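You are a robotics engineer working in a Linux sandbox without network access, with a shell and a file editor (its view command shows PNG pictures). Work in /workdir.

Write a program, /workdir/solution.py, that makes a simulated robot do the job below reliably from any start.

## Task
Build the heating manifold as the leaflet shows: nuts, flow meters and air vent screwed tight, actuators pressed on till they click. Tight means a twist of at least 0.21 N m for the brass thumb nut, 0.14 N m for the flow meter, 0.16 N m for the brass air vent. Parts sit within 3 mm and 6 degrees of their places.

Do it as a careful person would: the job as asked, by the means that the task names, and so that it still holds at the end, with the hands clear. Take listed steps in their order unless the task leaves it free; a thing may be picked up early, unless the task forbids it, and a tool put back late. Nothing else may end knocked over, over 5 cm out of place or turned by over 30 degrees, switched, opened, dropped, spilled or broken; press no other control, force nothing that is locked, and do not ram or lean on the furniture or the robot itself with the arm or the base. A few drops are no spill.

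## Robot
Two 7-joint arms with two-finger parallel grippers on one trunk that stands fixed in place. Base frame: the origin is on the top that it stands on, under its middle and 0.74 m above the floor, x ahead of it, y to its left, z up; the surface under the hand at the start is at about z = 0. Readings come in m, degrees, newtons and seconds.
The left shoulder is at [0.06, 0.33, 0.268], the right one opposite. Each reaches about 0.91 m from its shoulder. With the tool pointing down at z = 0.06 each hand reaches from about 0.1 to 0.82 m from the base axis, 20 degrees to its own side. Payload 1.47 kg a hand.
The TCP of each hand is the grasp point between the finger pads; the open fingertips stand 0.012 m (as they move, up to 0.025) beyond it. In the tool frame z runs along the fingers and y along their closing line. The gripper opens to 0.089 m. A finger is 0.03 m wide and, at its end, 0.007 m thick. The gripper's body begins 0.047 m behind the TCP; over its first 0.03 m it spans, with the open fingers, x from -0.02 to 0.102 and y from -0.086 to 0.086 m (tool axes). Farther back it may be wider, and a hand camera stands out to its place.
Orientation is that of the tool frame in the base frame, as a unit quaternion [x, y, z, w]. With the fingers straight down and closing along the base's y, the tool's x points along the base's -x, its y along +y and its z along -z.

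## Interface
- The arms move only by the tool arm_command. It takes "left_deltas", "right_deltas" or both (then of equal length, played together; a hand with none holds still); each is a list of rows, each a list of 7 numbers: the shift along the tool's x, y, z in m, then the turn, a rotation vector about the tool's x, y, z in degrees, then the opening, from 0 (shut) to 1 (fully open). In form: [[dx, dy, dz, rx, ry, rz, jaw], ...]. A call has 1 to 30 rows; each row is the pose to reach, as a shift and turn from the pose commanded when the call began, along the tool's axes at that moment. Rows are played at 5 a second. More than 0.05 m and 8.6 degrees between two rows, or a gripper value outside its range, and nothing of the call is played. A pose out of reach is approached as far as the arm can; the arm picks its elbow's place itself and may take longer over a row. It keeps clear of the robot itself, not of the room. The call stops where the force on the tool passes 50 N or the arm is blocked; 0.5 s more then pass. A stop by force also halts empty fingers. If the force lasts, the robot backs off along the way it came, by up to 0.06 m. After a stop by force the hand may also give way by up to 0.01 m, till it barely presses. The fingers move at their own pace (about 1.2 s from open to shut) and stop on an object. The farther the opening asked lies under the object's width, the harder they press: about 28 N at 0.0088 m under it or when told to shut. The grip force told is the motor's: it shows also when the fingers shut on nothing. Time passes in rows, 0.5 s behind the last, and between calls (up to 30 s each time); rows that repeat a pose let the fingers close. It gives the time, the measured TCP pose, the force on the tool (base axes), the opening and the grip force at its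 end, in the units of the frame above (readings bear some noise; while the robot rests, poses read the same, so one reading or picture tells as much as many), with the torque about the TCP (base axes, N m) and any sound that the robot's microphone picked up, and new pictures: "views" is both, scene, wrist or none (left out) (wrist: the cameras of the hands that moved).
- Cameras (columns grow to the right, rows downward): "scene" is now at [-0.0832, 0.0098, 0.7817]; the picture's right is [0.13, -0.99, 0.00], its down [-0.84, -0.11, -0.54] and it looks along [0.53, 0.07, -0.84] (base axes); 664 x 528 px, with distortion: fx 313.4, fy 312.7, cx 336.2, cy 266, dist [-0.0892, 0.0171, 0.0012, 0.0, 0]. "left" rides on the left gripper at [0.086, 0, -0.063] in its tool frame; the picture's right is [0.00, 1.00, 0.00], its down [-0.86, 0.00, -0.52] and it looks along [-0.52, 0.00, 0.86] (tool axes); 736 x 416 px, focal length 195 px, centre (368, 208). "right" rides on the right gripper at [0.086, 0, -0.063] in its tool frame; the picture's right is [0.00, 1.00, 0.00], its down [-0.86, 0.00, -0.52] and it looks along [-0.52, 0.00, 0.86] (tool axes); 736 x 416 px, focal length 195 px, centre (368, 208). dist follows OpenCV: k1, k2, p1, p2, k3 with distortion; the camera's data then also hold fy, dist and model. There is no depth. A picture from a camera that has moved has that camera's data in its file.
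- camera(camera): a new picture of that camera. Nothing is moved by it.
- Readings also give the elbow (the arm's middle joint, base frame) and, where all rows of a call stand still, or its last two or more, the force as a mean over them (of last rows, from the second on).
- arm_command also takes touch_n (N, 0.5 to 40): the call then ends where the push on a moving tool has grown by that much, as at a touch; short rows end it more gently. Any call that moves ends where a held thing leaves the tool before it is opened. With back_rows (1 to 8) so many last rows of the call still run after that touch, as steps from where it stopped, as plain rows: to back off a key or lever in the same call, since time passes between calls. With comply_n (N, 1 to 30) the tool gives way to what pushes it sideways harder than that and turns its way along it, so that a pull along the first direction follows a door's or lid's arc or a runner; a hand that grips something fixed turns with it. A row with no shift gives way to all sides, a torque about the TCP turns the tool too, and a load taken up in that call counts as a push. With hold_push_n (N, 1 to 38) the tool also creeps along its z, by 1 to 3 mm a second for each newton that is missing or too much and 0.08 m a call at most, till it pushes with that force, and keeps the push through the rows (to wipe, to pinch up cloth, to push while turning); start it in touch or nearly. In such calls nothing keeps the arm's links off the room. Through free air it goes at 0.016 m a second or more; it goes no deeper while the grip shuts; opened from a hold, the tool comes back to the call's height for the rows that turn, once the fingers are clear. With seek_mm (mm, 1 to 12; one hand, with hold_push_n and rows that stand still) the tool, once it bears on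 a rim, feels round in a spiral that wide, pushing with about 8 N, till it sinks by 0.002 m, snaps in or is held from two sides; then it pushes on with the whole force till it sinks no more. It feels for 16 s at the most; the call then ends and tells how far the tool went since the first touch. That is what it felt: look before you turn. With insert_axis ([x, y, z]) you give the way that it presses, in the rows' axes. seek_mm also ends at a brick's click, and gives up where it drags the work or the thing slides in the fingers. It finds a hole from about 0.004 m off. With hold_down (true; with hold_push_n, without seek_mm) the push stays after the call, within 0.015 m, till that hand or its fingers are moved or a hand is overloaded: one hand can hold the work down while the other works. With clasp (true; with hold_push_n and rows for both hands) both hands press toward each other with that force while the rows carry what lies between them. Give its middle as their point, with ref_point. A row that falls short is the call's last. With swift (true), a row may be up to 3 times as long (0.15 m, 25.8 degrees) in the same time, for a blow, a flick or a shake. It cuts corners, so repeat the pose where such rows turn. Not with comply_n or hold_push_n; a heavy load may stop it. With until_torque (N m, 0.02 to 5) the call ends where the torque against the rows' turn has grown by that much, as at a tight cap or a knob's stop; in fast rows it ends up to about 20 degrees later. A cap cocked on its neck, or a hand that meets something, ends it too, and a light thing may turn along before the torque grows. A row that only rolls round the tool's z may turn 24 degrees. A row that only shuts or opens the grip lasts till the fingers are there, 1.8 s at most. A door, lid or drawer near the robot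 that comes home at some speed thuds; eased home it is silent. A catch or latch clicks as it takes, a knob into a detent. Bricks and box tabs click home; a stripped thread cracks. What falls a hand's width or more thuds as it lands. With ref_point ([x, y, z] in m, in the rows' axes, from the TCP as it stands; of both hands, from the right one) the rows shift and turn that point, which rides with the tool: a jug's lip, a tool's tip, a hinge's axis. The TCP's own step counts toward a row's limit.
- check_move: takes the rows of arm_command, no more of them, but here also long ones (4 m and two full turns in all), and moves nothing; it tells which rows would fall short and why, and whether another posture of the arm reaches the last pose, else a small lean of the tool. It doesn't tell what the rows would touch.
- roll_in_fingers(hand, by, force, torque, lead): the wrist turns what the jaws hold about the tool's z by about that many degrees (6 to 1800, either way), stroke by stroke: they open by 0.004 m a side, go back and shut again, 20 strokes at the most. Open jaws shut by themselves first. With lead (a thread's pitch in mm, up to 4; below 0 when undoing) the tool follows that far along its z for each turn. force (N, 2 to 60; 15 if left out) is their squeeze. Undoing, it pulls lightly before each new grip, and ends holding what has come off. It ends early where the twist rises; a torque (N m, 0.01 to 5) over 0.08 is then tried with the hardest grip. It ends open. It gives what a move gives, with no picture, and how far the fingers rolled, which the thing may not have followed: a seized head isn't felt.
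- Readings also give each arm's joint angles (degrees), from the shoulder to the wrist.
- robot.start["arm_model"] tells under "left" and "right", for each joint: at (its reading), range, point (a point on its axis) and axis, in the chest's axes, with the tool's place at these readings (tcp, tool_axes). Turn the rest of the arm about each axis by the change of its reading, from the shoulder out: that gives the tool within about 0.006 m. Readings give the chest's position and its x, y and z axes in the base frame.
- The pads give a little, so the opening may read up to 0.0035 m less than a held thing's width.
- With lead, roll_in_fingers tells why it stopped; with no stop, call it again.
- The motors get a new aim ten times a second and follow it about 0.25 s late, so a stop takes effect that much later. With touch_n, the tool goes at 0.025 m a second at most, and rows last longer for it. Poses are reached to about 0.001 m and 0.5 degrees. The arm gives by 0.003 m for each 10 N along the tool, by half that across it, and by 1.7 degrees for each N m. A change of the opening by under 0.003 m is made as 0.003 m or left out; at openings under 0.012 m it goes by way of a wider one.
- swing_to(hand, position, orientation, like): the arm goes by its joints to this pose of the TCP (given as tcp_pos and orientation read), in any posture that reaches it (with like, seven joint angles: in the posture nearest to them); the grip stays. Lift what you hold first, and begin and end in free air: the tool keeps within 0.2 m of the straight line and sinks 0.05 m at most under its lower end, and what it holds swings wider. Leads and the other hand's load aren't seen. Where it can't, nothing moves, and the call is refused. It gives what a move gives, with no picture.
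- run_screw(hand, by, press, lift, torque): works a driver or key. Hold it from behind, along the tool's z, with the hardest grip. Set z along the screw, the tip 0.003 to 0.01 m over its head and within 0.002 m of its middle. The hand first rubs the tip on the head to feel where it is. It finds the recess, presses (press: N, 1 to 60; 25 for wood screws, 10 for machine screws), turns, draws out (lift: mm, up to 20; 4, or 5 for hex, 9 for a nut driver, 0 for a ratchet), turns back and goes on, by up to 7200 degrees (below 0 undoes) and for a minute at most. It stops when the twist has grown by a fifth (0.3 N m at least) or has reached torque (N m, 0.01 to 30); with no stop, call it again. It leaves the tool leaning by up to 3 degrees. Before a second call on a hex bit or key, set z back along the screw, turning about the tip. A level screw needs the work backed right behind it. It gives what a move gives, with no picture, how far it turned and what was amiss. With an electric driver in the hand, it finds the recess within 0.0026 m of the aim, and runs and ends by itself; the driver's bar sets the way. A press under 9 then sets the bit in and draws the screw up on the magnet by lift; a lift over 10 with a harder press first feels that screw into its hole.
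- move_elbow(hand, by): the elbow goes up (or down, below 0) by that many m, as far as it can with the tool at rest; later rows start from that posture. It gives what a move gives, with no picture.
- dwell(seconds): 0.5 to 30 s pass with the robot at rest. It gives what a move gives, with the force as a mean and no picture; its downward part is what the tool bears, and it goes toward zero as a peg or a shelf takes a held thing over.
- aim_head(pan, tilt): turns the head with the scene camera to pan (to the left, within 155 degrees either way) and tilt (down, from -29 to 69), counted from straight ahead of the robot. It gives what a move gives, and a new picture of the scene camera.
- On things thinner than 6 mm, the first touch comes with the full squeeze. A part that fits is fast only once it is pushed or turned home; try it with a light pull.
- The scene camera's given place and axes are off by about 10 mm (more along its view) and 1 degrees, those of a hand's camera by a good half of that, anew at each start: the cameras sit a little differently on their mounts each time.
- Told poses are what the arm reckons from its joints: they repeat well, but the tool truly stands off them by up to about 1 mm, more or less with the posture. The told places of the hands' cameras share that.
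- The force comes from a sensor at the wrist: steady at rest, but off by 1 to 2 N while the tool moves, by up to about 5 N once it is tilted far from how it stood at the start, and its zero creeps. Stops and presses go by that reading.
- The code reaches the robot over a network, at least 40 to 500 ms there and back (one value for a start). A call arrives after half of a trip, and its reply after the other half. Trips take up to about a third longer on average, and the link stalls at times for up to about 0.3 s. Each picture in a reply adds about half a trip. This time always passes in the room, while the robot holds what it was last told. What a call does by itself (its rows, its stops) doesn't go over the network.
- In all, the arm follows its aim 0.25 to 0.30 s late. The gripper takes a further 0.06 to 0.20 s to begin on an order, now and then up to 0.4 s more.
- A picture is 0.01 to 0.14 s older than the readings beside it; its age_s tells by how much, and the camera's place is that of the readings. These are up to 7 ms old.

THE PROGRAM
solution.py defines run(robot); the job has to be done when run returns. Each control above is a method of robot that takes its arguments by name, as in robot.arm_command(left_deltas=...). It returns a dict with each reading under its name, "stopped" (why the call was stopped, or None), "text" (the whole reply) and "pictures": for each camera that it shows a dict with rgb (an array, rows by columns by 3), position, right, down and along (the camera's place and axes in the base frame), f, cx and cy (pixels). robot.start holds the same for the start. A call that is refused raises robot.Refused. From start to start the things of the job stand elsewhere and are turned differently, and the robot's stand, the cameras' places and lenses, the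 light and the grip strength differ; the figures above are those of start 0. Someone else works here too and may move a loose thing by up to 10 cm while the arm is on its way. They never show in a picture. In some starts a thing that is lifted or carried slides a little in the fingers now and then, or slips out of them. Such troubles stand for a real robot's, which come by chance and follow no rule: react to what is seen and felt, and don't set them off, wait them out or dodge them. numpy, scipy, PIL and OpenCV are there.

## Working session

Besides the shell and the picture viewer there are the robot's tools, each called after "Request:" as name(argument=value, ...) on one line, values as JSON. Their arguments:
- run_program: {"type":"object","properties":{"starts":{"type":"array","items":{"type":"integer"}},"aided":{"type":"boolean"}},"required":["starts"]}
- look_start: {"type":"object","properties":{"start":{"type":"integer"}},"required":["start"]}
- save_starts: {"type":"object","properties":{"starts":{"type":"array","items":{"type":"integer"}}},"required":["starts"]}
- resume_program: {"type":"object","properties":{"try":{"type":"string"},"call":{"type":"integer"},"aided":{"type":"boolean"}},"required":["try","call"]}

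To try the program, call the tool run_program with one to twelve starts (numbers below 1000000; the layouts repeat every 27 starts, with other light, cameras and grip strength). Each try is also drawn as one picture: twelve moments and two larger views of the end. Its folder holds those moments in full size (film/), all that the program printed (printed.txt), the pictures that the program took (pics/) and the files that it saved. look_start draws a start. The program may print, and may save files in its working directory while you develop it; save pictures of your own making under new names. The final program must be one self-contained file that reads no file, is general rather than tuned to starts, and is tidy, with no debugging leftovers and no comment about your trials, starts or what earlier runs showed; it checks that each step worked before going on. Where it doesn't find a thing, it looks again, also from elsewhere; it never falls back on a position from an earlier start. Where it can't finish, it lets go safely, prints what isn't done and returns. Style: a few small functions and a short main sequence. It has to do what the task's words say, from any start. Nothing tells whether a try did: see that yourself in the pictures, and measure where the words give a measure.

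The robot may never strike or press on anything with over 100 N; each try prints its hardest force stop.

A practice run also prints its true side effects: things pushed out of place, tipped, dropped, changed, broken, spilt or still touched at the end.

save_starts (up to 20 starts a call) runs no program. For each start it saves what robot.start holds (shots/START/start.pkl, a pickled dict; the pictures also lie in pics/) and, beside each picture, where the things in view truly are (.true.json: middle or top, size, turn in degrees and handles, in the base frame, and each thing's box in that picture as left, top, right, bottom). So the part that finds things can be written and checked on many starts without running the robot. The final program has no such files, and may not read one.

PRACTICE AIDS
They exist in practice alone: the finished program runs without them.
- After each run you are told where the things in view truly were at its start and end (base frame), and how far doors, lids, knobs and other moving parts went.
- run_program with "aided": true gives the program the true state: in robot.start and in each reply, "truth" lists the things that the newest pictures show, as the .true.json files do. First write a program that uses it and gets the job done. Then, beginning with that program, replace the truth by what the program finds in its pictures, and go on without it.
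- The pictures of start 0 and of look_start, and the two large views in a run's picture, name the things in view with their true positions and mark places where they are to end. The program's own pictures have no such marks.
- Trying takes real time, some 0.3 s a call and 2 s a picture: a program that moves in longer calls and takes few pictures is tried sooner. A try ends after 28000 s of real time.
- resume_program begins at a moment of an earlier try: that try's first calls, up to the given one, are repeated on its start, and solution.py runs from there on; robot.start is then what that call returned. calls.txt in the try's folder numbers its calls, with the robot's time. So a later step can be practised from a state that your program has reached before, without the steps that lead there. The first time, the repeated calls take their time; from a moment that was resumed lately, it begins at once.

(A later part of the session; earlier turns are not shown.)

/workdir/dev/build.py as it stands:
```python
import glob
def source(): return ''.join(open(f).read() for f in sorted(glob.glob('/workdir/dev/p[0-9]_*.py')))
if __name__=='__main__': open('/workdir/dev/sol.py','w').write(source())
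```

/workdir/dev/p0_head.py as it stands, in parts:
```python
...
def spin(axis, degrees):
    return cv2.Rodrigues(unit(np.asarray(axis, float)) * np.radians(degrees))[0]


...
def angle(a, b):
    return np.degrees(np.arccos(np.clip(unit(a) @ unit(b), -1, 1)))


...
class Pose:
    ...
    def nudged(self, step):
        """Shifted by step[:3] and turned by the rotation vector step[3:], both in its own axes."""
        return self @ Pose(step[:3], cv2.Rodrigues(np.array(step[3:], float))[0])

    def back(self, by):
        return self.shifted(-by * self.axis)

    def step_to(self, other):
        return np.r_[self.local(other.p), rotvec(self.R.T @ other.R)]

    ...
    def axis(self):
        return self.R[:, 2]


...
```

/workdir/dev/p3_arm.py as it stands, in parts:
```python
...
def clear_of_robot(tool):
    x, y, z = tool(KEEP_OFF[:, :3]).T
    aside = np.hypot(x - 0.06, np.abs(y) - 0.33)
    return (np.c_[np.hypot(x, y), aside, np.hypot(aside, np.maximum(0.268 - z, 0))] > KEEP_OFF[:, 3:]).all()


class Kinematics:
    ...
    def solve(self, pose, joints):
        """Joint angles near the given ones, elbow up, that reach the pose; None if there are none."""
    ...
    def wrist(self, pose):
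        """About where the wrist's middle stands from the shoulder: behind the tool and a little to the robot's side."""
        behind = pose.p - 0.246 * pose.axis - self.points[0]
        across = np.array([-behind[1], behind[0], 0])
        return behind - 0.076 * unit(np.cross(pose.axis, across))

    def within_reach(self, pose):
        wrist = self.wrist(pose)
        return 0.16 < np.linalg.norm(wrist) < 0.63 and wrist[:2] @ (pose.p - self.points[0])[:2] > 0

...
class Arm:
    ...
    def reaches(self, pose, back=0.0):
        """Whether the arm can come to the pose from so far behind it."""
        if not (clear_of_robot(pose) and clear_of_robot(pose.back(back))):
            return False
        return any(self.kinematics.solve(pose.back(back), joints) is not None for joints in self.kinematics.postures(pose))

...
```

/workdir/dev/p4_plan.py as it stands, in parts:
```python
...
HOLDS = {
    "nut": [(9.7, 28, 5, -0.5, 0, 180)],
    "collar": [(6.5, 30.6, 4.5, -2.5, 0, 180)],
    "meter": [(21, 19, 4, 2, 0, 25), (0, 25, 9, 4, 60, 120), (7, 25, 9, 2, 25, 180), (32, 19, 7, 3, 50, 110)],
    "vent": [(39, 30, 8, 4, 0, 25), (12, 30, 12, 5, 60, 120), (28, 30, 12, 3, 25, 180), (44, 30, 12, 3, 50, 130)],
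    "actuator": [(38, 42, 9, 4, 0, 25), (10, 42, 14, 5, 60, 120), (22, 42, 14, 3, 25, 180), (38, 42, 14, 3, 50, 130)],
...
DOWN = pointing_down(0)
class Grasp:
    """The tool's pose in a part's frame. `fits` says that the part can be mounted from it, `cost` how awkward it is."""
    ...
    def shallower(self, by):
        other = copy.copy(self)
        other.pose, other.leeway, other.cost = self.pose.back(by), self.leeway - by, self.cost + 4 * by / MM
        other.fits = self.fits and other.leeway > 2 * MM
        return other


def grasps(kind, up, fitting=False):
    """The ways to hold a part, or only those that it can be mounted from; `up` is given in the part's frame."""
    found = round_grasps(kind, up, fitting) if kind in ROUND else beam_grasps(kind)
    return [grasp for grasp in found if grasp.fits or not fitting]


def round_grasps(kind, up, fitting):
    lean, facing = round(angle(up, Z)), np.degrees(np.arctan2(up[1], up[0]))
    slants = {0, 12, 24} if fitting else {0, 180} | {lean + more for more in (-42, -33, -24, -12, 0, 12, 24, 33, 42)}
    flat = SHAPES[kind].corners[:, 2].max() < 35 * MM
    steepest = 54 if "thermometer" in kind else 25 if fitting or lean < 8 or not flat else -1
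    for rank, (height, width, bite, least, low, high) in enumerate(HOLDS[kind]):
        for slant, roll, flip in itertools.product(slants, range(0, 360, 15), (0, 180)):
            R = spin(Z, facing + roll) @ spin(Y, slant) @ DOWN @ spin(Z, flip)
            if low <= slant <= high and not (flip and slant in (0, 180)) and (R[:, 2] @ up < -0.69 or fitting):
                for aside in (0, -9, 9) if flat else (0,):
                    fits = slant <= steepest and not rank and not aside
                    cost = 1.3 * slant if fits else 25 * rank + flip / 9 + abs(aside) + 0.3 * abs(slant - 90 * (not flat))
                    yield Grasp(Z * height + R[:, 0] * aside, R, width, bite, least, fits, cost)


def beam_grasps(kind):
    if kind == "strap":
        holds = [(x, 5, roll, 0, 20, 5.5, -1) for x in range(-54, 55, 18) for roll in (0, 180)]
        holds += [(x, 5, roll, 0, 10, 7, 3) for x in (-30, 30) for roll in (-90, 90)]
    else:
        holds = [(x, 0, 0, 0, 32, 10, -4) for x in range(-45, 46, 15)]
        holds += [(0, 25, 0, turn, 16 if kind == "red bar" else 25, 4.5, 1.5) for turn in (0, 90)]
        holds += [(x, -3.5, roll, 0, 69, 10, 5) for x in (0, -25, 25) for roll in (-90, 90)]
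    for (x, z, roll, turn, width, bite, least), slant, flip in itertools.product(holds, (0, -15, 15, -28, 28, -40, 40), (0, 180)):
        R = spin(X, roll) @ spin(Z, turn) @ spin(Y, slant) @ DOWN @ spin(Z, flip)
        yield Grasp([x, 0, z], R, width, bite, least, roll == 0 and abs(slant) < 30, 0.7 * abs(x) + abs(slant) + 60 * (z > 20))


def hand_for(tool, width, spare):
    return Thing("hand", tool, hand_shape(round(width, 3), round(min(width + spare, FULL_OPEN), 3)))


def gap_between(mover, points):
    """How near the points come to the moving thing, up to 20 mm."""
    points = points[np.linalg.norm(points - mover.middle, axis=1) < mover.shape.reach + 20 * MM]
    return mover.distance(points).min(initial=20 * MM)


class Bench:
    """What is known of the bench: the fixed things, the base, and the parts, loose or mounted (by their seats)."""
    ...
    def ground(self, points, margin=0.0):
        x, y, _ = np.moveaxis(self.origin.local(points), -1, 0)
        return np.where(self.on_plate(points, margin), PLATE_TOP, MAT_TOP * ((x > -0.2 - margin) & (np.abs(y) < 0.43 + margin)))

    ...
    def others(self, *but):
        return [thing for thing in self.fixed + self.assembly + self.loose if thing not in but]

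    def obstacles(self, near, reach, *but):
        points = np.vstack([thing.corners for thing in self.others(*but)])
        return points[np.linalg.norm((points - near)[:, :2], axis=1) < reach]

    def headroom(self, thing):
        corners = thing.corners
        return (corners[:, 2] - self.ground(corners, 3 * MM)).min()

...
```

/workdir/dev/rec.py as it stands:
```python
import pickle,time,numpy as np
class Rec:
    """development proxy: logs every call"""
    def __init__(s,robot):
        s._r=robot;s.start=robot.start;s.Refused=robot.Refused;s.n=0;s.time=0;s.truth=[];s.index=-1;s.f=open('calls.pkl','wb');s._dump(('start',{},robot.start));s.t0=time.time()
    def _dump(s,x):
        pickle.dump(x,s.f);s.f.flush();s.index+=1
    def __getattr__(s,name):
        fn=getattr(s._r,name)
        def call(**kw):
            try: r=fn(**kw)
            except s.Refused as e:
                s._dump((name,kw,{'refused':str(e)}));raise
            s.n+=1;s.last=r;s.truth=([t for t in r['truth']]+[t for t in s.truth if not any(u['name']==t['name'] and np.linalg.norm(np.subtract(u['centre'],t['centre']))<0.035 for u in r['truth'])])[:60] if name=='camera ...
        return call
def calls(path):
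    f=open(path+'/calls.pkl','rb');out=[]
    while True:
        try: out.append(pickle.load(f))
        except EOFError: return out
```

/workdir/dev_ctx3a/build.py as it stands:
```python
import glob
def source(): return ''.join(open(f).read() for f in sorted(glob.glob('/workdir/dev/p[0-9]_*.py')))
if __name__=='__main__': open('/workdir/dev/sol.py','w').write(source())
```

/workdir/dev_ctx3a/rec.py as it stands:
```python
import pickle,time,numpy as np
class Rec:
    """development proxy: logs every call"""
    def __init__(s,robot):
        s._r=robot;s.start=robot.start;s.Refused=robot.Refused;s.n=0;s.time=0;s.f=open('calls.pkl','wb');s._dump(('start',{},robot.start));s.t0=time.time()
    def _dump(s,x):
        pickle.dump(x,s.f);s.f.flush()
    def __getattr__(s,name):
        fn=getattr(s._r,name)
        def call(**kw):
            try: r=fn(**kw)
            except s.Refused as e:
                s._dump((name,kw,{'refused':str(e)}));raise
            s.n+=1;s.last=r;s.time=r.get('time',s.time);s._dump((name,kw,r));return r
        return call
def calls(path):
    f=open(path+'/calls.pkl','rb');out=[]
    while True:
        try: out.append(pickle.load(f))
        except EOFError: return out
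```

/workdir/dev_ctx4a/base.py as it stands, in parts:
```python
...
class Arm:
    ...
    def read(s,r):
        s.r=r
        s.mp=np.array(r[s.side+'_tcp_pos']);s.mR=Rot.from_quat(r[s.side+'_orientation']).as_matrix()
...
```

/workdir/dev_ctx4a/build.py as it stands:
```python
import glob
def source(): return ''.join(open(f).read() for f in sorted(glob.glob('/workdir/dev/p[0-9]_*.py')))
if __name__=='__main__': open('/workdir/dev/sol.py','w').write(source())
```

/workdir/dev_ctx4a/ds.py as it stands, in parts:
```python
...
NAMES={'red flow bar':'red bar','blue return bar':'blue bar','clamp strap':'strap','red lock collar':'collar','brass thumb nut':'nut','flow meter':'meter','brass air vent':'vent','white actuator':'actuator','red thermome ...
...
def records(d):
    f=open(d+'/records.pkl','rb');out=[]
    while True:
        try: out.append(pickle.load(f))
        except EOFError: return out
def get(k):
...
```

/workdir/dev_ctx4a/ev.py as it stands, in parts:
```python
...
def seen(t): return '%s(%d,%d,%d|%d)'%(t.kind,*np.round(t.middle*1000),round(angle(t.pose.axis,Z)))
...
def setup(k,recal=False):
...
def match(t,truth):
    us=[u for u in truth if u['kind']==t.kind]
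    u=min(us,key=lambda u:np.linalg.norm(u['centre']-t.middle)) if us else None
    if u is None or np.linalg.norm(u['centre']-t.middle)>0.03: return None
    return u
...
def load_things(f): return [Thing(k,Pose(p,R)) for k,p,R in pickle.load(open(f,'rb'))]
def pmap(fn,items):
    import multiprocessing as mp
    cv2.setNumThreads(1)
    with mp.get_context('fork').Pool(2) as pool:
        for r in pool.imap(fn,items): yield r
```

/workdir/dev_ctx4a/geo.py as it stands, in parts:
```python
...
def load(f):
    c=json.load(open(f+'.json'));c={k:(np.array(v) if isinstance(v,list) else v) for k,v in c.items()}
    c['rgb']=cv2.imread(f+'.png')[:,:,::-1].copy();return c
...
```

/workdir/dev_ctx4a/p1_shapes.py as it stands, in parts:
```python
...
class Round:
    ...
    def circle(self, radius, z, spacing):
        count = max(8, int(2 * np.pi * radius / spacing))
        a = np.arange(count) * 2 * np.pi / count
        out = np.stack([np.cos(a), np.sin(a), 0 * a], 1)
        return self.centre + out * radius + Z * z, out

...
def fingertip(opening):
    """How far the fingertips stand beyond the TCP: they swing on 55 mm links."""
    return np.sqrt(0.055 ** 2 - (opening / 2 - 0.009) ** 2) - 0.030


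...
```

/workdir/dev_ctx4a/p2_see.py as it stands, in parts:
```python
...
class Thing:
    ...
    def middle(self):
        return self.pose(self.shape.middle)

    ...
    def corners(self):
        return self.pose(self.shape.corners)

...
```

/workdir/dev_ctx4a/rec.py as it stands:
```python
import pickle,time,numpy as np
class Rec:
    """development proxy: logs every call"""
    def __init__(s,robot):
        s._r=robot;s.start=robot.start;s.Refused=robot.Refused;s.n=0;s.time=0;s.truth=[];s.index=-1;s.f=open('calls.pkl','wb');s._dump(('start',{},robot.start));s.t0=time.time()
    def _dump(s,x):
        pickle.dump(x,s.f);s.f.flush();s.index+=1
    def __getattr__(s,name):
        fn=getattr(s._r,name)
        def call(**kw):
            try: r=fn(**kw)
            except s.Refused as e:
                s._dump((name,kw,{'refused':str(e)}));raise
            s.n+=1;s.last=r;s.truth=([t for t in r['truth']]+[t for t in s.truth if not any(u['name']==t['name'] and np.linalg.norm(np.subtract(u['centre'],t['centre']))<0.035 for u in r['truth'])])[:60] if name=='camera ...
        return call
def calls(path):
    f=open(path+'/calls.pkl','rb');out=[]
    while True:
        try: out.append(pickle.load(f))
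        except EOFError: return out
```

```bash
cd /workdir; export OMP_NUM_THREADS=1 OPENBLAS_NUM_THREADS=1; cat > tmp/plan3.py <<'E'
exec(open('/workdir/dev/ev.py').read())
class Stub:
    Refused=KeyError
    def __init__(s,start): s.start=start
    def dwell(s,**k): return dict(s.start,stopped=None)
CASES=[(13,197,-283),(18,168,368),(18,151,-220),(21,146,-248),(22,202,-374),(23,195,-330),(25,189,-413)]
def one(c):
    k,x,y=c
    d=setup(k);b=d['bench'];b.loose=load_things('tmp/found_%d.pkl'%k);arms=[Arm(Stub(d['start']),s) for s in('left','right')]
    thing=min(b.loose,key=lambda t:np.linalg.norm(t.middle[:2]-[x*MM,y*MM]));u=match(thing,d['truth'])
    ax=thing.pose.axis if thing.kind in ROUND else thing.pose.R[:,0]
    rad=thing.middle[:2]-[.06,np.sign(y)*.33]
    out=['L%d %s axis %s radial %s ang %.0f truth tilt %s base %s'%(k,seen(thing),ax.round(2),rad.round(3),angle(np.r_[ax[:2],0],np.r_[rad,0]),u and u['tilt'],b.origin.p.round(3))]
    pts=b.obstacles(thing.middle,.25,thing);cnt=collections.Counter();ex=[]
    for full in grasps(thing.kind,thing.pose.R[2]):
        spare=.009;tool=thing.pose@full.pose;tilt,half=angle(tool.axis,-Z),full.width/2
        if tilt>=46: continue
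        tips = tool([[x * MM, y, fingertip(full.width)] for x in range(-15, 16, 5) for y in np.outer((-1, 1), (half, half + spare / 2 + 7 * MM)).flat])
        g = full.shallower(max(0.0, (b.ground(tips, 3 * MM) + 1.8 * MM - tips[:, 2]).max() / -tool.axis[2]));tool=thing.pose@g.pose
        if g.leeway<0: cnt['leeway']+=1;continue
        if not(clear_of_robot(tool) and clear_of_robot(tool.back(.07))): cnt['keepoff']+=1;continue
        h=hand_for(tool,g.width,spare)
        if b.headroom(h)<MM: cnt['headroom']+=1;continue
        if gap_between(h,pts)<-1.5*MM: cnt['crowd']+=1;continue
        for a in arms:
            w=a.kinematics.within_reach(tool);r=a.reaches(tool,.07)
            qs=[q for q in (a.kinematics.solve(tool,np.array([sw,j2,j3,j4,j5,75,r7],float)) for sw in(np.degrees(np.arctan2(*(tool.p-a.kinematics.points[0])[1::-1]))*np.sign(a.kinematics.axes[0,2]),) for j2,j3,j4 in((0,0,110),(-40,0,20)) for j5 in(0,90,-90) for r7 in(-110,110)) if q is not None]
            cnt[a.side,w,r,bool(qs)]+=1
            if qs and len(ex)<3: ex.append('   %s tilt %.0f %s wrist %.3f'%(a.side,tilt,qs[0].round(),np.linalg.norm(a.kinematics.wrist(tool))))
    return '\n'.join(out+['   '+str(dict(cnt))]+ex)
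for r in pmap(one,CASES): print(r,flush=True)
print(Arm(Stub(ds.get(0)['start']),'left').kinematics.limits.tolist())
E
time python3 tmp/plan3.py
```

```text
L13 meter(197,-283,12|85) axis [ 0.7  -0.7   0.08] radial [0.137 0.047] ang 64 truth tilt 85 base [ 0.408 -0.05   0.015]
   {'keepoff': 14, 'leeway': 212}
L18 strap(168,368,16|10) axis [0.05 1.   0.  ] radial [0.108 0.038] ang 68 truth tilt 0 base [0.358 0.1   0.015]
   {'keepoff': 38, 'leeway': 56, ('left', np.False_, False, False): 2, ('right', np.False_, False, False): 4, ('left', np.False_, True, True): 2}
   left tilt 18 [ -43.  -28.   -1.  176.    3.   49. -138.] wrist 0.157
   left tilt 18 [-47. -28.   4. 176.   6.  50.  40.] wrist 0.157
L18 meter(151,-220,16|84) axis [0.48 0.87 0.1 ] radial [0.091 0.11 ] ang 11 truth tilt 85 base [0.358 0.1   0.015]
   {'leeway': 208, 'keepoff': 18}
L21 actuator(146,-248,20|90) axis [-0.91  0.42 -0.  ] radial [0.086 0.082] ang 111 truth tilt None base [0.407 0.    0.015]
   {'keepoff': 94, 'leeway': 120}
L22 meter(202,-374,14|88) axis [ 0.8  -0.6   0.03] radial [ 0.142 -0.044] ang 20 truth tilt 85 base [0.408 0.05  0.015]
   {('left', np.False_, False, False): 1, ('right', np.False_, True, True): 1, 'keepoff': 25, 'leeway': 166, 'headroom': 2}
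   right tilt 24 [-23. -24.   1. 177.   8.  50.   8.] wrist 0.155
L23 strap(195,-330,10|6) axis [-0.28  0.96 -0.03] radial [ 0.135 -0.   ] ang 107 truth tilt 5 base [0.408 0.05  0.015]
   {'keepoff': 44, 'crowd': 4, 'leeway': 50}
L25 meter(189,-413,19|93) axis [ 0.99  0.16 -0.06] radial [ 0.129 -0.083] ang 42 truth tilt 97 base [ 0.358 -0.     0.015]
   {'leeway': 186, 'keepoff': 30, ('left', np.False_, False, False): 6, ('right', np.False_, True, True): 4, ('right', np.False_, False, False): 2}
   right tilt 24 [-24. -25.   4. 176. -13.  51. -20.] wrist 0.157
   right tilt 24 [-23. -25.   3. 176. -14.  51. 161.] wrist 0.157
   right tilt 19 [-40. -28.   1. 177.   1.  50. -51.] wrist 0.157
[[-175.0, 175.0], [-116.0, 118.0], [-175.0, 175.0], [-3.0, 181.0], [-175.0, 175.0], [-95.0, 178.0], [-175.0, 175.0]]
real	0m2.953s
user	0m3.502s
sys	0m0.302s
```

```bash
cd /workdir; export OMP_NUM_THREADS=1 OPENBLAS_NUM_THREADS=1; cat > tmp/moved.py <<'E'
import sys,glob,numpy as np,collections
sys.path.insert(0,'dev');from rec import calls
import ds
for d in sorted(glob.glob('runs/019*')+glob.glob('runs/02[01]*')):
    cs=calls(d);seen=collections.defaultdict(list)
    for i,(n,kw,r) in enumerate(cs):
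        for t in r.get('truth') or []:
            if t['name'] in ds.NAMES and not any(np.linalg.norm(np.subtract(t['centre'],c))<0.004 for c,_ in seen[t['name']]): seen[t['name']].append((t['centre'],i))
    cnt={'red bar':1,'blue bar':1,'strap':2,'nut':2,'meter':3,'collar':3,'vent':1,'actuator':3,'red thermometer':1,'blue thermometer':1,'base':1}
    for k,v in seen.items():
        if len(v)>cnt[ds.NAMES[k]]: print(d,k,v,len(cs))
E
python3 tmp/moved.py; cat runs/018_start0/notes.txt | cut -c1-220 | head -90
```

```text
[12 29s] left base [407.9,50.1,15.0] 0.253 miss 0.314 [1.6,-3.0,-10.8]
[24 61s] right base [407.8,49.8,15.0] -0.205 miss 0.32 [0.4,0.1,-9.4]
[52 131s] found blue bar(485,442,47|0) red bar(286,374,46|0) strap(245,-55,15|2){0.1,0.4,-0.7|1} strap(197,256,10|13){1.8,-0.1,2.2|-9} actuator(334,-208,30|90){0.2,-0.2,-0.1|0} actuator(572,-211,29|90) actuator(463,-175,
[52 131s] === step 0
[56 159s] take red bar(286,374,47|0) left tool 0.0258 cost -4 spare 0.016
[62 170s] hold red bar(286,375,116|0) [1.48,0.13] 32
[65 179s] hold red bar(452,50,95|0) [1.5,0.17] 32
[65 179s] track [-0.15,0.23] 0.325 base [407.7,49.9] [0.79,0.57]
[67 184s] poke [0.0,0.0] 0.0556 [0.04,-0.1] [-0.1,-0.1,-5.1]
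[73 192s] track [0.53,0.24] 0.00259 base [408.2,50.2] [1.07,0.61]
[73 192s] confirm red bar(454,50,60|0) [-0.02,0.65,0.0] -0.00434 [1.5,0.46] 33.9 best [-0.1,0.2,2.5] 0.945 38
[73 192s] === step 1
[77 198s] take blue bar(486,442,47|0) left tool 0.0174 cost -4 spare 0.016
[83 209s] hold blue bar(486,442,116|0) [1.6,0.16] 32
[85 215s] hold blue bar(365,50,93|0) [1.48,0.2] 32
[85 215s] track [-0.1,0.38] 0.00737 base [408.1,50.6] [0.54,0.47]
[87 220s] poke [0.0,0.0] -0.228 [0.91,-0.37] [-0.1,0.2,-5.2]
[93 227s] track [0.12,-0.03] -0.0101 base [408.2,50.5] [0.84,0.6]
[93 227s] confirm blue bar(364,50,60|0) [0.21,0.77,0.0] 0.0656 [1.64,0.48] 38.3 best [0.18,-0.5,-1.29] 1.81 37
[93 227s] === step 2
[100 245s] take strap(246,-56,19|5){-0.7,1.2,-4.6|-2} right tool 5.47 cost -11 spare 0.016
[106 257s] hold strap(243,-58,88|6){-1.5,0.7,-5.4|-3} [1.74,0.31] 20
[108 260s] hold strap(408,138,119|0){-2.2,-0.4,-4.8|4} [1.83,0.26] 20
[108 260s] track [0.23,0.32] -0.464 base [407.7,50.8] [1.05,0.5] [1.38,0.43] [1.02,0.4]
[110 266s] poke [0.0,0.0] 4.63 [0.6,0.26] [-0.2,-0.3,0.3]
[116 273s] track [0.16,0.26] -0.0224 base [407.9,51.1] [1.17,0.47] [1.3,0.42] [1.15,0.42]
[116 273s] confirm strap(408,139,80|0){-0.9,0.5,-0.1|0} [-0.18,-0.58,0.09] -0.342 [0.96,0.56] 13.5 best [0.6,-4.4,-57.6] 0.000253 24.6
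[116 273s] === step 3
[116 273s] TROUBLE no strap was found that can be taken
[120 281s] === step 3
[120 281s] TROUBLE no strap was found that can be taken
[124 287s] === step 3
[124 287s] TROUBLE no strap was found that can be taken
[128 293s] === step 3
[128 293s] TROUBLE no strap was found that can be taken
[128 293s] end real 438 cpu 30
```

```bash
cd /workdir; export OMP_NUM_THREADS=1 OPENBLAS_NUM_THREADS=1; cp -r dev dev_ctx5a; python3 - <<'E'
import re
p='dev/p4_plan.py';s=open(p).read()
a=s.index('def round_grasps');b=s.index('def hand_for')
s=s[:a]+'''def round_grasps(kind, up, fitting):
    lean, facing = round(angle(up, Z)), np.degrees(np.arctan2(up[1], up[0]))
    slants = {0, 12, 24} if fitting else {0, 180} | {lean + more for more in (-42, -33, -24, -12, 0, 12, 24, 33, 42)}
    length = SHAPES[kind].corners[:, 2].max() / MM
    flat = length < 35
    steepest = 54 if "thermometer" in kind else 25 if fitting or lean < 8 or not flat else -1
    for rank, (height, width, bite, least, low, high) in enumerate(HOLDS[kind]):
        for slant, roll, flip in itertools.product(slants, range(0, 360, 15), (0, 180)):
            R = spin(Z, facing + roll) @ spin(Y, slant) @ DOWN @ spin(Z, flip)
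            if low <= slant <= high and not (flip and slant in (0, 180)) and (R[:, 2] @ up < -0.69 or fitting):
                for aside in (0, -10, 10) if flat or rank == 2 else (0,):
                    fits = slant <= steepest and not rank and not aside
                    cost = 1.3 * slant if fits else 25 * rank + flip / 9 + abs(aside) + 0.3 * abs(slant - 90 * (not flat))
                    yield Grasp(Z * height + R[:, 0] * aside, R, width, bite, least, fits, cost)
    for roll, flip in itertools.product(range(0, 360, 10), (0, 180)) if not flat else ():
        yield Grasp(Z * length / 2, spin(Z, facing + roll) @ spin(X, 90) @ spin(Z, flip), length, 9, 2, False, 90)


def beam_grasps(kind):
    if kind == "strap":
        holds = [(x, 5, roll, 0, 20, 5.5, -1) for x in range(-60, 61, 15) for roll in (0, 180)]
        holds += [(x, 5, roll, 0, 10, 7, 3) for x in (-30, 30) for roll in (-90, 90)]
    else:
        holds = [(x, 0, 0, 0, 32, 10, -4) for x in range(-45, 46, 15)]
        holds += [(0, 25, 0, turn, 16 if kind == "red bar" else 25, 4.5, 1.5) for turn in (0, 90)]
        holds += [(x, -3.5, roll, 0, 69, 10, 5) for x in (0, -25, 25) for roll in (-90, 90)]
    for (x, z, roll, turn, width, bite, least), slant, flip in itertools.product(holds, (0, -15, 15, -28, 28, -40, 40), (0, 180)):
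        R = spin(X, roll) @ spin(Z, turn) @ spin(Y, slant) @ DOWN @ spin(Z, flip)
        fits = roll == 0 and abs(slant) < 30 and abs(x) < 50
        yield Grasp([x, 0, z], R, width, bite, least, fits, 0.7 * abs(x) + abs(slant) + 60 * (z > 20))


'''+s[b:]
open(p,'w').write(s)
p='dev/p3_arm.py';s=open(p).read()
s=s.replace("0.16 < np.linalg.norm(wrist) < 0.63","0.145 < np.linalg.norm(wrist) < 0.63");open(p,'w').write(s)
E
time python3 tmp/plan2.py
```

```text
L0 10s worst 1
  strap(199,257,11|4) cost 69 left tilt 11 slant 15 fits 1 side 0 leeway 2.2 gap 20.0
  nut(195,90,7|14) cost 85 left tilt 0 slant 14 fits 0 side 0 leeway 5.5 gap 20.0
  collar(415,-375,15|14) cost 81 right tilt 0 slant 14 fits 0 side 0 leeway 6.9 gap 20.0
  collar(192,-280,10|18) cost 121 right tilt 25 slant 42 fits 0 side 0 leeway 6.7 gap 18.4
  vent(247,-395,17|70) cost 177 right tilt 33 slant 103 fits 0 side 1 leeway 5.8 gap 12.7
  blue thermometer(310,-393,11|58) cost 69 right tilt 42 slant 16 fits 1 side 0 leeway 7.0 gap 20.0
L1 15s worst 2
  meter(520,-357,20|97) cost 276 right tilt 19 slant 109 fits 0 side 1 leeway 0.9 gap -0.3
  collar(314,-444,11|17) cost 91 right tilt 0 slant 17 fits 0 side 0 leeway 7.0 gap 20.0
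  actuator(189,-249,23|72) cost 189 right tilt 24 slant 48 fits 0 side 0 leeway 11.0 gap 20.0
L2 11s worst 2
  collar(192,-309,6|0) cost 151 right tilt 24 slant 24 fits 0 side 0 leeway 5.1 gap 20.0
L3 10s worst 1
  nut(226,-301,15|12) cost 102 right tilt 12 slant 0 fits 0 side 0 leeway 1.2 gap 20.0
  collar(169,-339,16|7) cost 150 right tilt 35 slant 31 fits 0 side 0 leeway 1.3 gap 8.7
  actuator(409,-278,29|90) cost 167 right tilt 0 slant 90 fits 0 side 1 leeway 7.0 gap 5.1
  actuator(412,-138,30|90) cost 169 right tilt 0 slant 90 fits 0 side 1 leeway 7.0 gap 6.6
L4 11s worst 2
  meter(455,-310,19|99) cost 198 right tilt 15 slant 99 fits 0 side 1 leeway 2.3 gap 0.5
  collar(160,-285,16|0) cost 161 right tilt 33 slant 33 fits 0 side 0 leeway 4.9 gap 8.5
L5 22s worst 6
  nut(201,101,10|45) cost 94 left tilt 0 slant 45 fits 0 side 0 leeway 5.5 gap 20.0
  meter(217,-364,19|97) cost 172 left tilt 15 slant 97 fits 0 side 1 leeway 1.4 gap 19.4
  meter(349,-281,20|97) cost 196 right tilt 28 slant 73 fits 0 side 1 leeway 0.9 gap 4.3
  collar(200,-286,12|24) cost 137 right tilt 29 slant 48 fits 0 side 0 leeway 4.4 gap 20.0
  blue thermometer(351,-394,11|53) cost 63 right tilt 42 slant 11 fits 1 side 0 leeway 7.0 gap 20.0
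L6 12s worst 3
  red thermometer(453,-376,26|89) cost 194 right tilt 30 slant 89 fits 0 side 1 leeway 1.5 gap 4.5
L7 8s worst 1
  nut(222,331,16|0) cost 67 right tilt 12 slant 12 fits 1 side 0 leeway 5.4 gap 20.0
  collar(462,-393,11|20) cost 92 right tilt 0 slant 20 fits 0 side 0 leeway 7.0 gap 20.0
  collar(208,-397,6|0) cost 121 right tilt 24 slant 24 fits 0 side 0 leeway 5.3 gap 20.0
L8 9s worst 1
  nut(195,267,8|15) cost 118 left tilt 24 slant 39 fits 0 side 0 leeway 5.5 gap 20.0
  collar(214,-260,15|0) cost 72 left tilt 12 slant 12 fits 1 side 0 leeway 3.8 gap 20.0
L9 24s worst 6
  nut(463,-152,14|10) cost 101 right tilt 10 slant 0 fits 0 side 0 leeway 1.7 gap 7.1
  meter(348,-266,18|98) cost 210 right tilt 0 slant 98 fits 0 side 1 leeway 4.0 gap 17.5
  collar(203,-228,12|34) cost 137 right tilt 22 slant 46 fits 0 side 0 leeway 2.5 gap 20.0
L10 9s worst 1
  nut(197,298,8|14) cost 153 right tilt 25 slant 38 fits 0 side 0 leeway 5.5 gap 13.9
  collar(216,-276,15|0) cost 73 left tilt 12 slant 12 fits 1 side 0 leeway 4.0 gap 18.2
  collar(201,53,11|27) cost 94 left tilt 0 slant 27 fits 0 side 0 leeway 3.1 gap 20.0
L11 9s worst 1
  strap(145,187,10|4) cost 75 right tilt 4 slant 0 fits 1 side 0 leeway 6.5 gap 20.0
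  actuator(509,-235,29|90) cost 210 right tilt 15 slant 90 fits 0 side 1 leeway 4.5 gap 0.8
L12 14s worst 2
  nut(548,-335,14|10) cost 85 right tilt 0 slant 10 fits 0 side 0 leeway 5.5 gap 11.2
  meter(195,-294,14|109) cost 184 left tilt 12 slant 121 fits 0 side 1 leeway 5.3 gap 17.7
  meter(493,-399,17|98) cost 231 right tilt 0 slant 98 fits 0 side 1 leeway 3.3 gap 3.9
  collar(332,-433,13|37) cost 99 right tilt 0 slant 37 fits 0 side 0 leeway 4.2 gap 20.0
  collar(200,-358,10|23) cost 171 right tilt 34 slant 47 fits 0 side 0 leeway 0.3 gap 13.6
  vent(90,-196,13|87) cost 223 left tilt 12 slant 75 fits 0 side 1 leeway 2.5 gap 7.2
L13 8s worst 1
  nut(257,150,15|8) cost 79 left tilt 0 slant 8 fits 0 side 0 leeway 5.5 gap 20.0
  meter(319,-243,20|97) cost 160 left tilt 15 slant 97 fits 0 side 1 leeway 1.7 gap 7.7
  NOPLAN meter(197,-283,12|85)
L14 27s worst 8
  nut(207,242,15|5) cost 67 left tilt 14 slant 17 fits 1 side 0 leeway 2.2 gap 17.3
  meter(368,-212,20|97) cost 164 right tilt 15 slant 97 fits 0 side 1 leeway 3.0 gap 5.3
  red thermometer(160,-346,21|27) cost 70 right tilt 41 slant 15 fits 1 side 0 leeway 7.0 gap 20.0
L15 15s worst 2
  nut(218,293,16|0) cost 64 right tilt 12 slant 12 fits 1 side 0 leeway 5.2 gap 20.0
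  meter(158,-259,11|97) cost 180 right tilt 33 slant 64 fits 0 side 1 leeway 7.0 gap 8.1
  actuator(537,-201,30|90) cost 175 right tilt 19 slant 102 fits 0 side 1 leeway 6.0 gap 12.7
L16 23s worst 6
  strap(235,67,17|0) cost 63 left tilt 0 slant 0 fits 1 side 0 leeway 6.5 gap 3.9
  meter(477,-281,20|97) cost 212 right tilt 0 slant 97 fits 0 side 1 leeway 4.0 gap 9.6
  collar(300,-337,12|28) cost 99 right tilt 0 slant 28 fits 0 side 0 leeway 3.5 gap 20.0
  red thermometer(395,-344,11|55) cost 66 right tilt 42 slant 13 fits 1 side 0 leeway 7.0 gap 20.0
L17 13s worst 2
  blue bar(408,246,49|1) cost 61 left tilt 1 slant 0 fits 1 side 0 leeway 3.0 gap 5.6
  nut(319,-187,15|8) cost 87 right tilt 2 slant 8 fits 0 side 0 leeway 5.5 gap 5.7
  meter(218,-337,17|95) cost 154 right tilt 28 slant 71 fits 0 side 1 leeway 1.7 gap 20.0
  collar(423,-436,12|24) cost 95 right tilt 0 slant 24 fits 0 side 0 leeway 4.2 gap 15.0
L18 11s worst 2
  strap(168,368,16|10) cost 174 left tilt 18 slant 15 fits 0 side 0 leeway 0.9 gap 20.0
  nut(149,-123,10|38) cost 102 right tilt 9 slant 38 fits 0 side 0 leeway 5.5 gap 20.0
  meter(151,-220,16|84) cost 201 right tilt 28 slant 60 fits 0 side 1 leeway 0.6 gap 20.0
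  meter(203,-307,20|97) cost 202 right tilt 28 slant 73 fits 0 side 1 leeway 2.0 gap 5.2
  collar(257,-338,13|21) cost 97 right tilt 21 slant 0 fits 0 side 0 leeway 7.0 gap 20.0
  collar(425,-336,13|27) cost 115 right tilt 0 slant 27 fits 0 side 0 leeway 4.1 gap 4.3
L19 9s worst 1
  strap(202,-215,10|3) cost 139 left tilt 3 slant 0 fits 0 side 0 leeway 0.7 gap 20.0
  meter(198,-356,14|108) cost 155 right tilt 18 slant 120 fits 0 side 1 leeway 0.2 gap 20.0
  collar(454,-440,12|15) cost 94 right tilt 8 slant 15 fits 0 side 0 leeway 5.0 gap 17.2
L20 13s worst 3
  nut(226,-169,14|11) cost 86 right tilt 0 slant 11 fits 0 side 0 leeway 5.5 gap 13.4
  collar(384,-334,12|36) cost 100 right tilt 0 slant 36 fits 0 side 0 leeway 3.9 gap 20.0
  actuator(303,-95,29|90) cost 163 right tilt 15 slant 90 fits 0 side 1 leeway 5.5 gap 3.3
  actuator(190,-294,29|90) cost 196 right tilt 28 slant 66 fits 0 side 1 leeway 5.3 gap 20.0
L21 16s worst 3
  nut(341,379,16|8) cost 80 left tilt 8 slant 0 fits 0 side 0 leeway 5.5 gap 8.0
  nut(194,-300,7|13) cost 147 right tilt 24 slant 37 fits 0 side 0 leeway 5.5 gap 7.0
  meter(530,-261,17|98) cost 167 right tilt 15 slant 98 fits 0 side 1 leeway 0.8 gap 5.4
  meter(503,-343,19|97) cost 282 right tilt 7 slant 90 fits 0 side 1 leeway 1.1 gap 2.2
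  collar(499,-447,9|12) cost 91 right tilt 0 slant 12 fits 0 side 0 leeway 7.0 gap 20.0
  vent(434,-349,24|90) cost 157 right tilt 12 slant 102 fits 0 side 1 leeway 9.0 gap 7.4
  actuator(146,-248,20|90) cost 198 right tilt 30 slant 90 fits 0 side 1 leeway 7.0 gap 20.0
L22 22s worst 5
  meter(202,-374,14|88) cost 213 right tilt 24 slant 64 fits 0 side 1 leeway 1.0 gap 10.6
  meter(442,-254,19|97) cost 283 right tilt 7 slant 90 fits 0 side 1 leeway 1.5 gap 2.9
  collar(335,-396,10|17) cost 92 right tilt 0 slant 17 fits 0 side 0 leeway 7.0 gap 18.3
L23 9s worst 1
  NOPLAN strap(195,-330,10|6)
  vent(496,-145,23|87) cost 157 right tilt 12 slant 99 fits 0 side 1 leeway 3.6 gap 2.2
L24 9s worst 1
  nut(151,-149,9|49) cost 147 left tilt 0 slant 49 fits 0 side 0 leeway 5.5 gap 3.0
  collar(165,-299,15|0) cost 162 right tilt 33 slant 33 fits 0 side 0 leeway 4.6 gap 20.0
L25 26s worst 6
  nut(186,294,16|0) cost 69 left tilt 24 slant 24 fits 1 side 0 leeway 2.5 gap 11.4
  meter(189,-413,19|93) cost 200 right tilt 33 slant 60 fits 0 side 1 leeway 5.7 gap 20.0
  meter(287,-189,20|97) cost 210 right tilt 0 slant 97 fits 0 side 1 leeway 4.0 gap 12.1
  collar(192,-258,15|0) cost 73 left tilt 12 slant 12 fits 1 side 0 leeway 4.1 gap 11.2
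  actuator(188,-321,29|90) cost 194 right tilt 30 slant 90 fits 0 side 1 leeway 7.0 gap 20.0
L26 8s worst 1
  nut(152,143,10|46) cost 110 left tilt 11 slant 46 fits 0 side 0 leeway 4.4 gap 20.0
  collar(202,-241,15|0) cost 69 left tilt 12 slant 12 fits 1 side 0 leeway 4.0 gap 20.0
  collar(166,-441,11|23) cost 109 right tilt 23 slant 0 fits 0 side 0 leeway 4.4 gap 20.0
  collar(149,-246,11|23) cost 122 right tilt 25 slant 47 fits 0 side 0 leeway 6.8 gap 11.6
  actuator(380,-396,30|90) cost 153 right tilt 15 slant 90 fits 0 side 1 leeway 5.8 gap 3.5
  red thermometer(164,-362,24|0) cost 86 right tilt 33 slant 33 fits 1 side 0 leeway 7.0 gap 20.0
real	3m17.436s
user	6m14.619s
sys	0m0.836s
```

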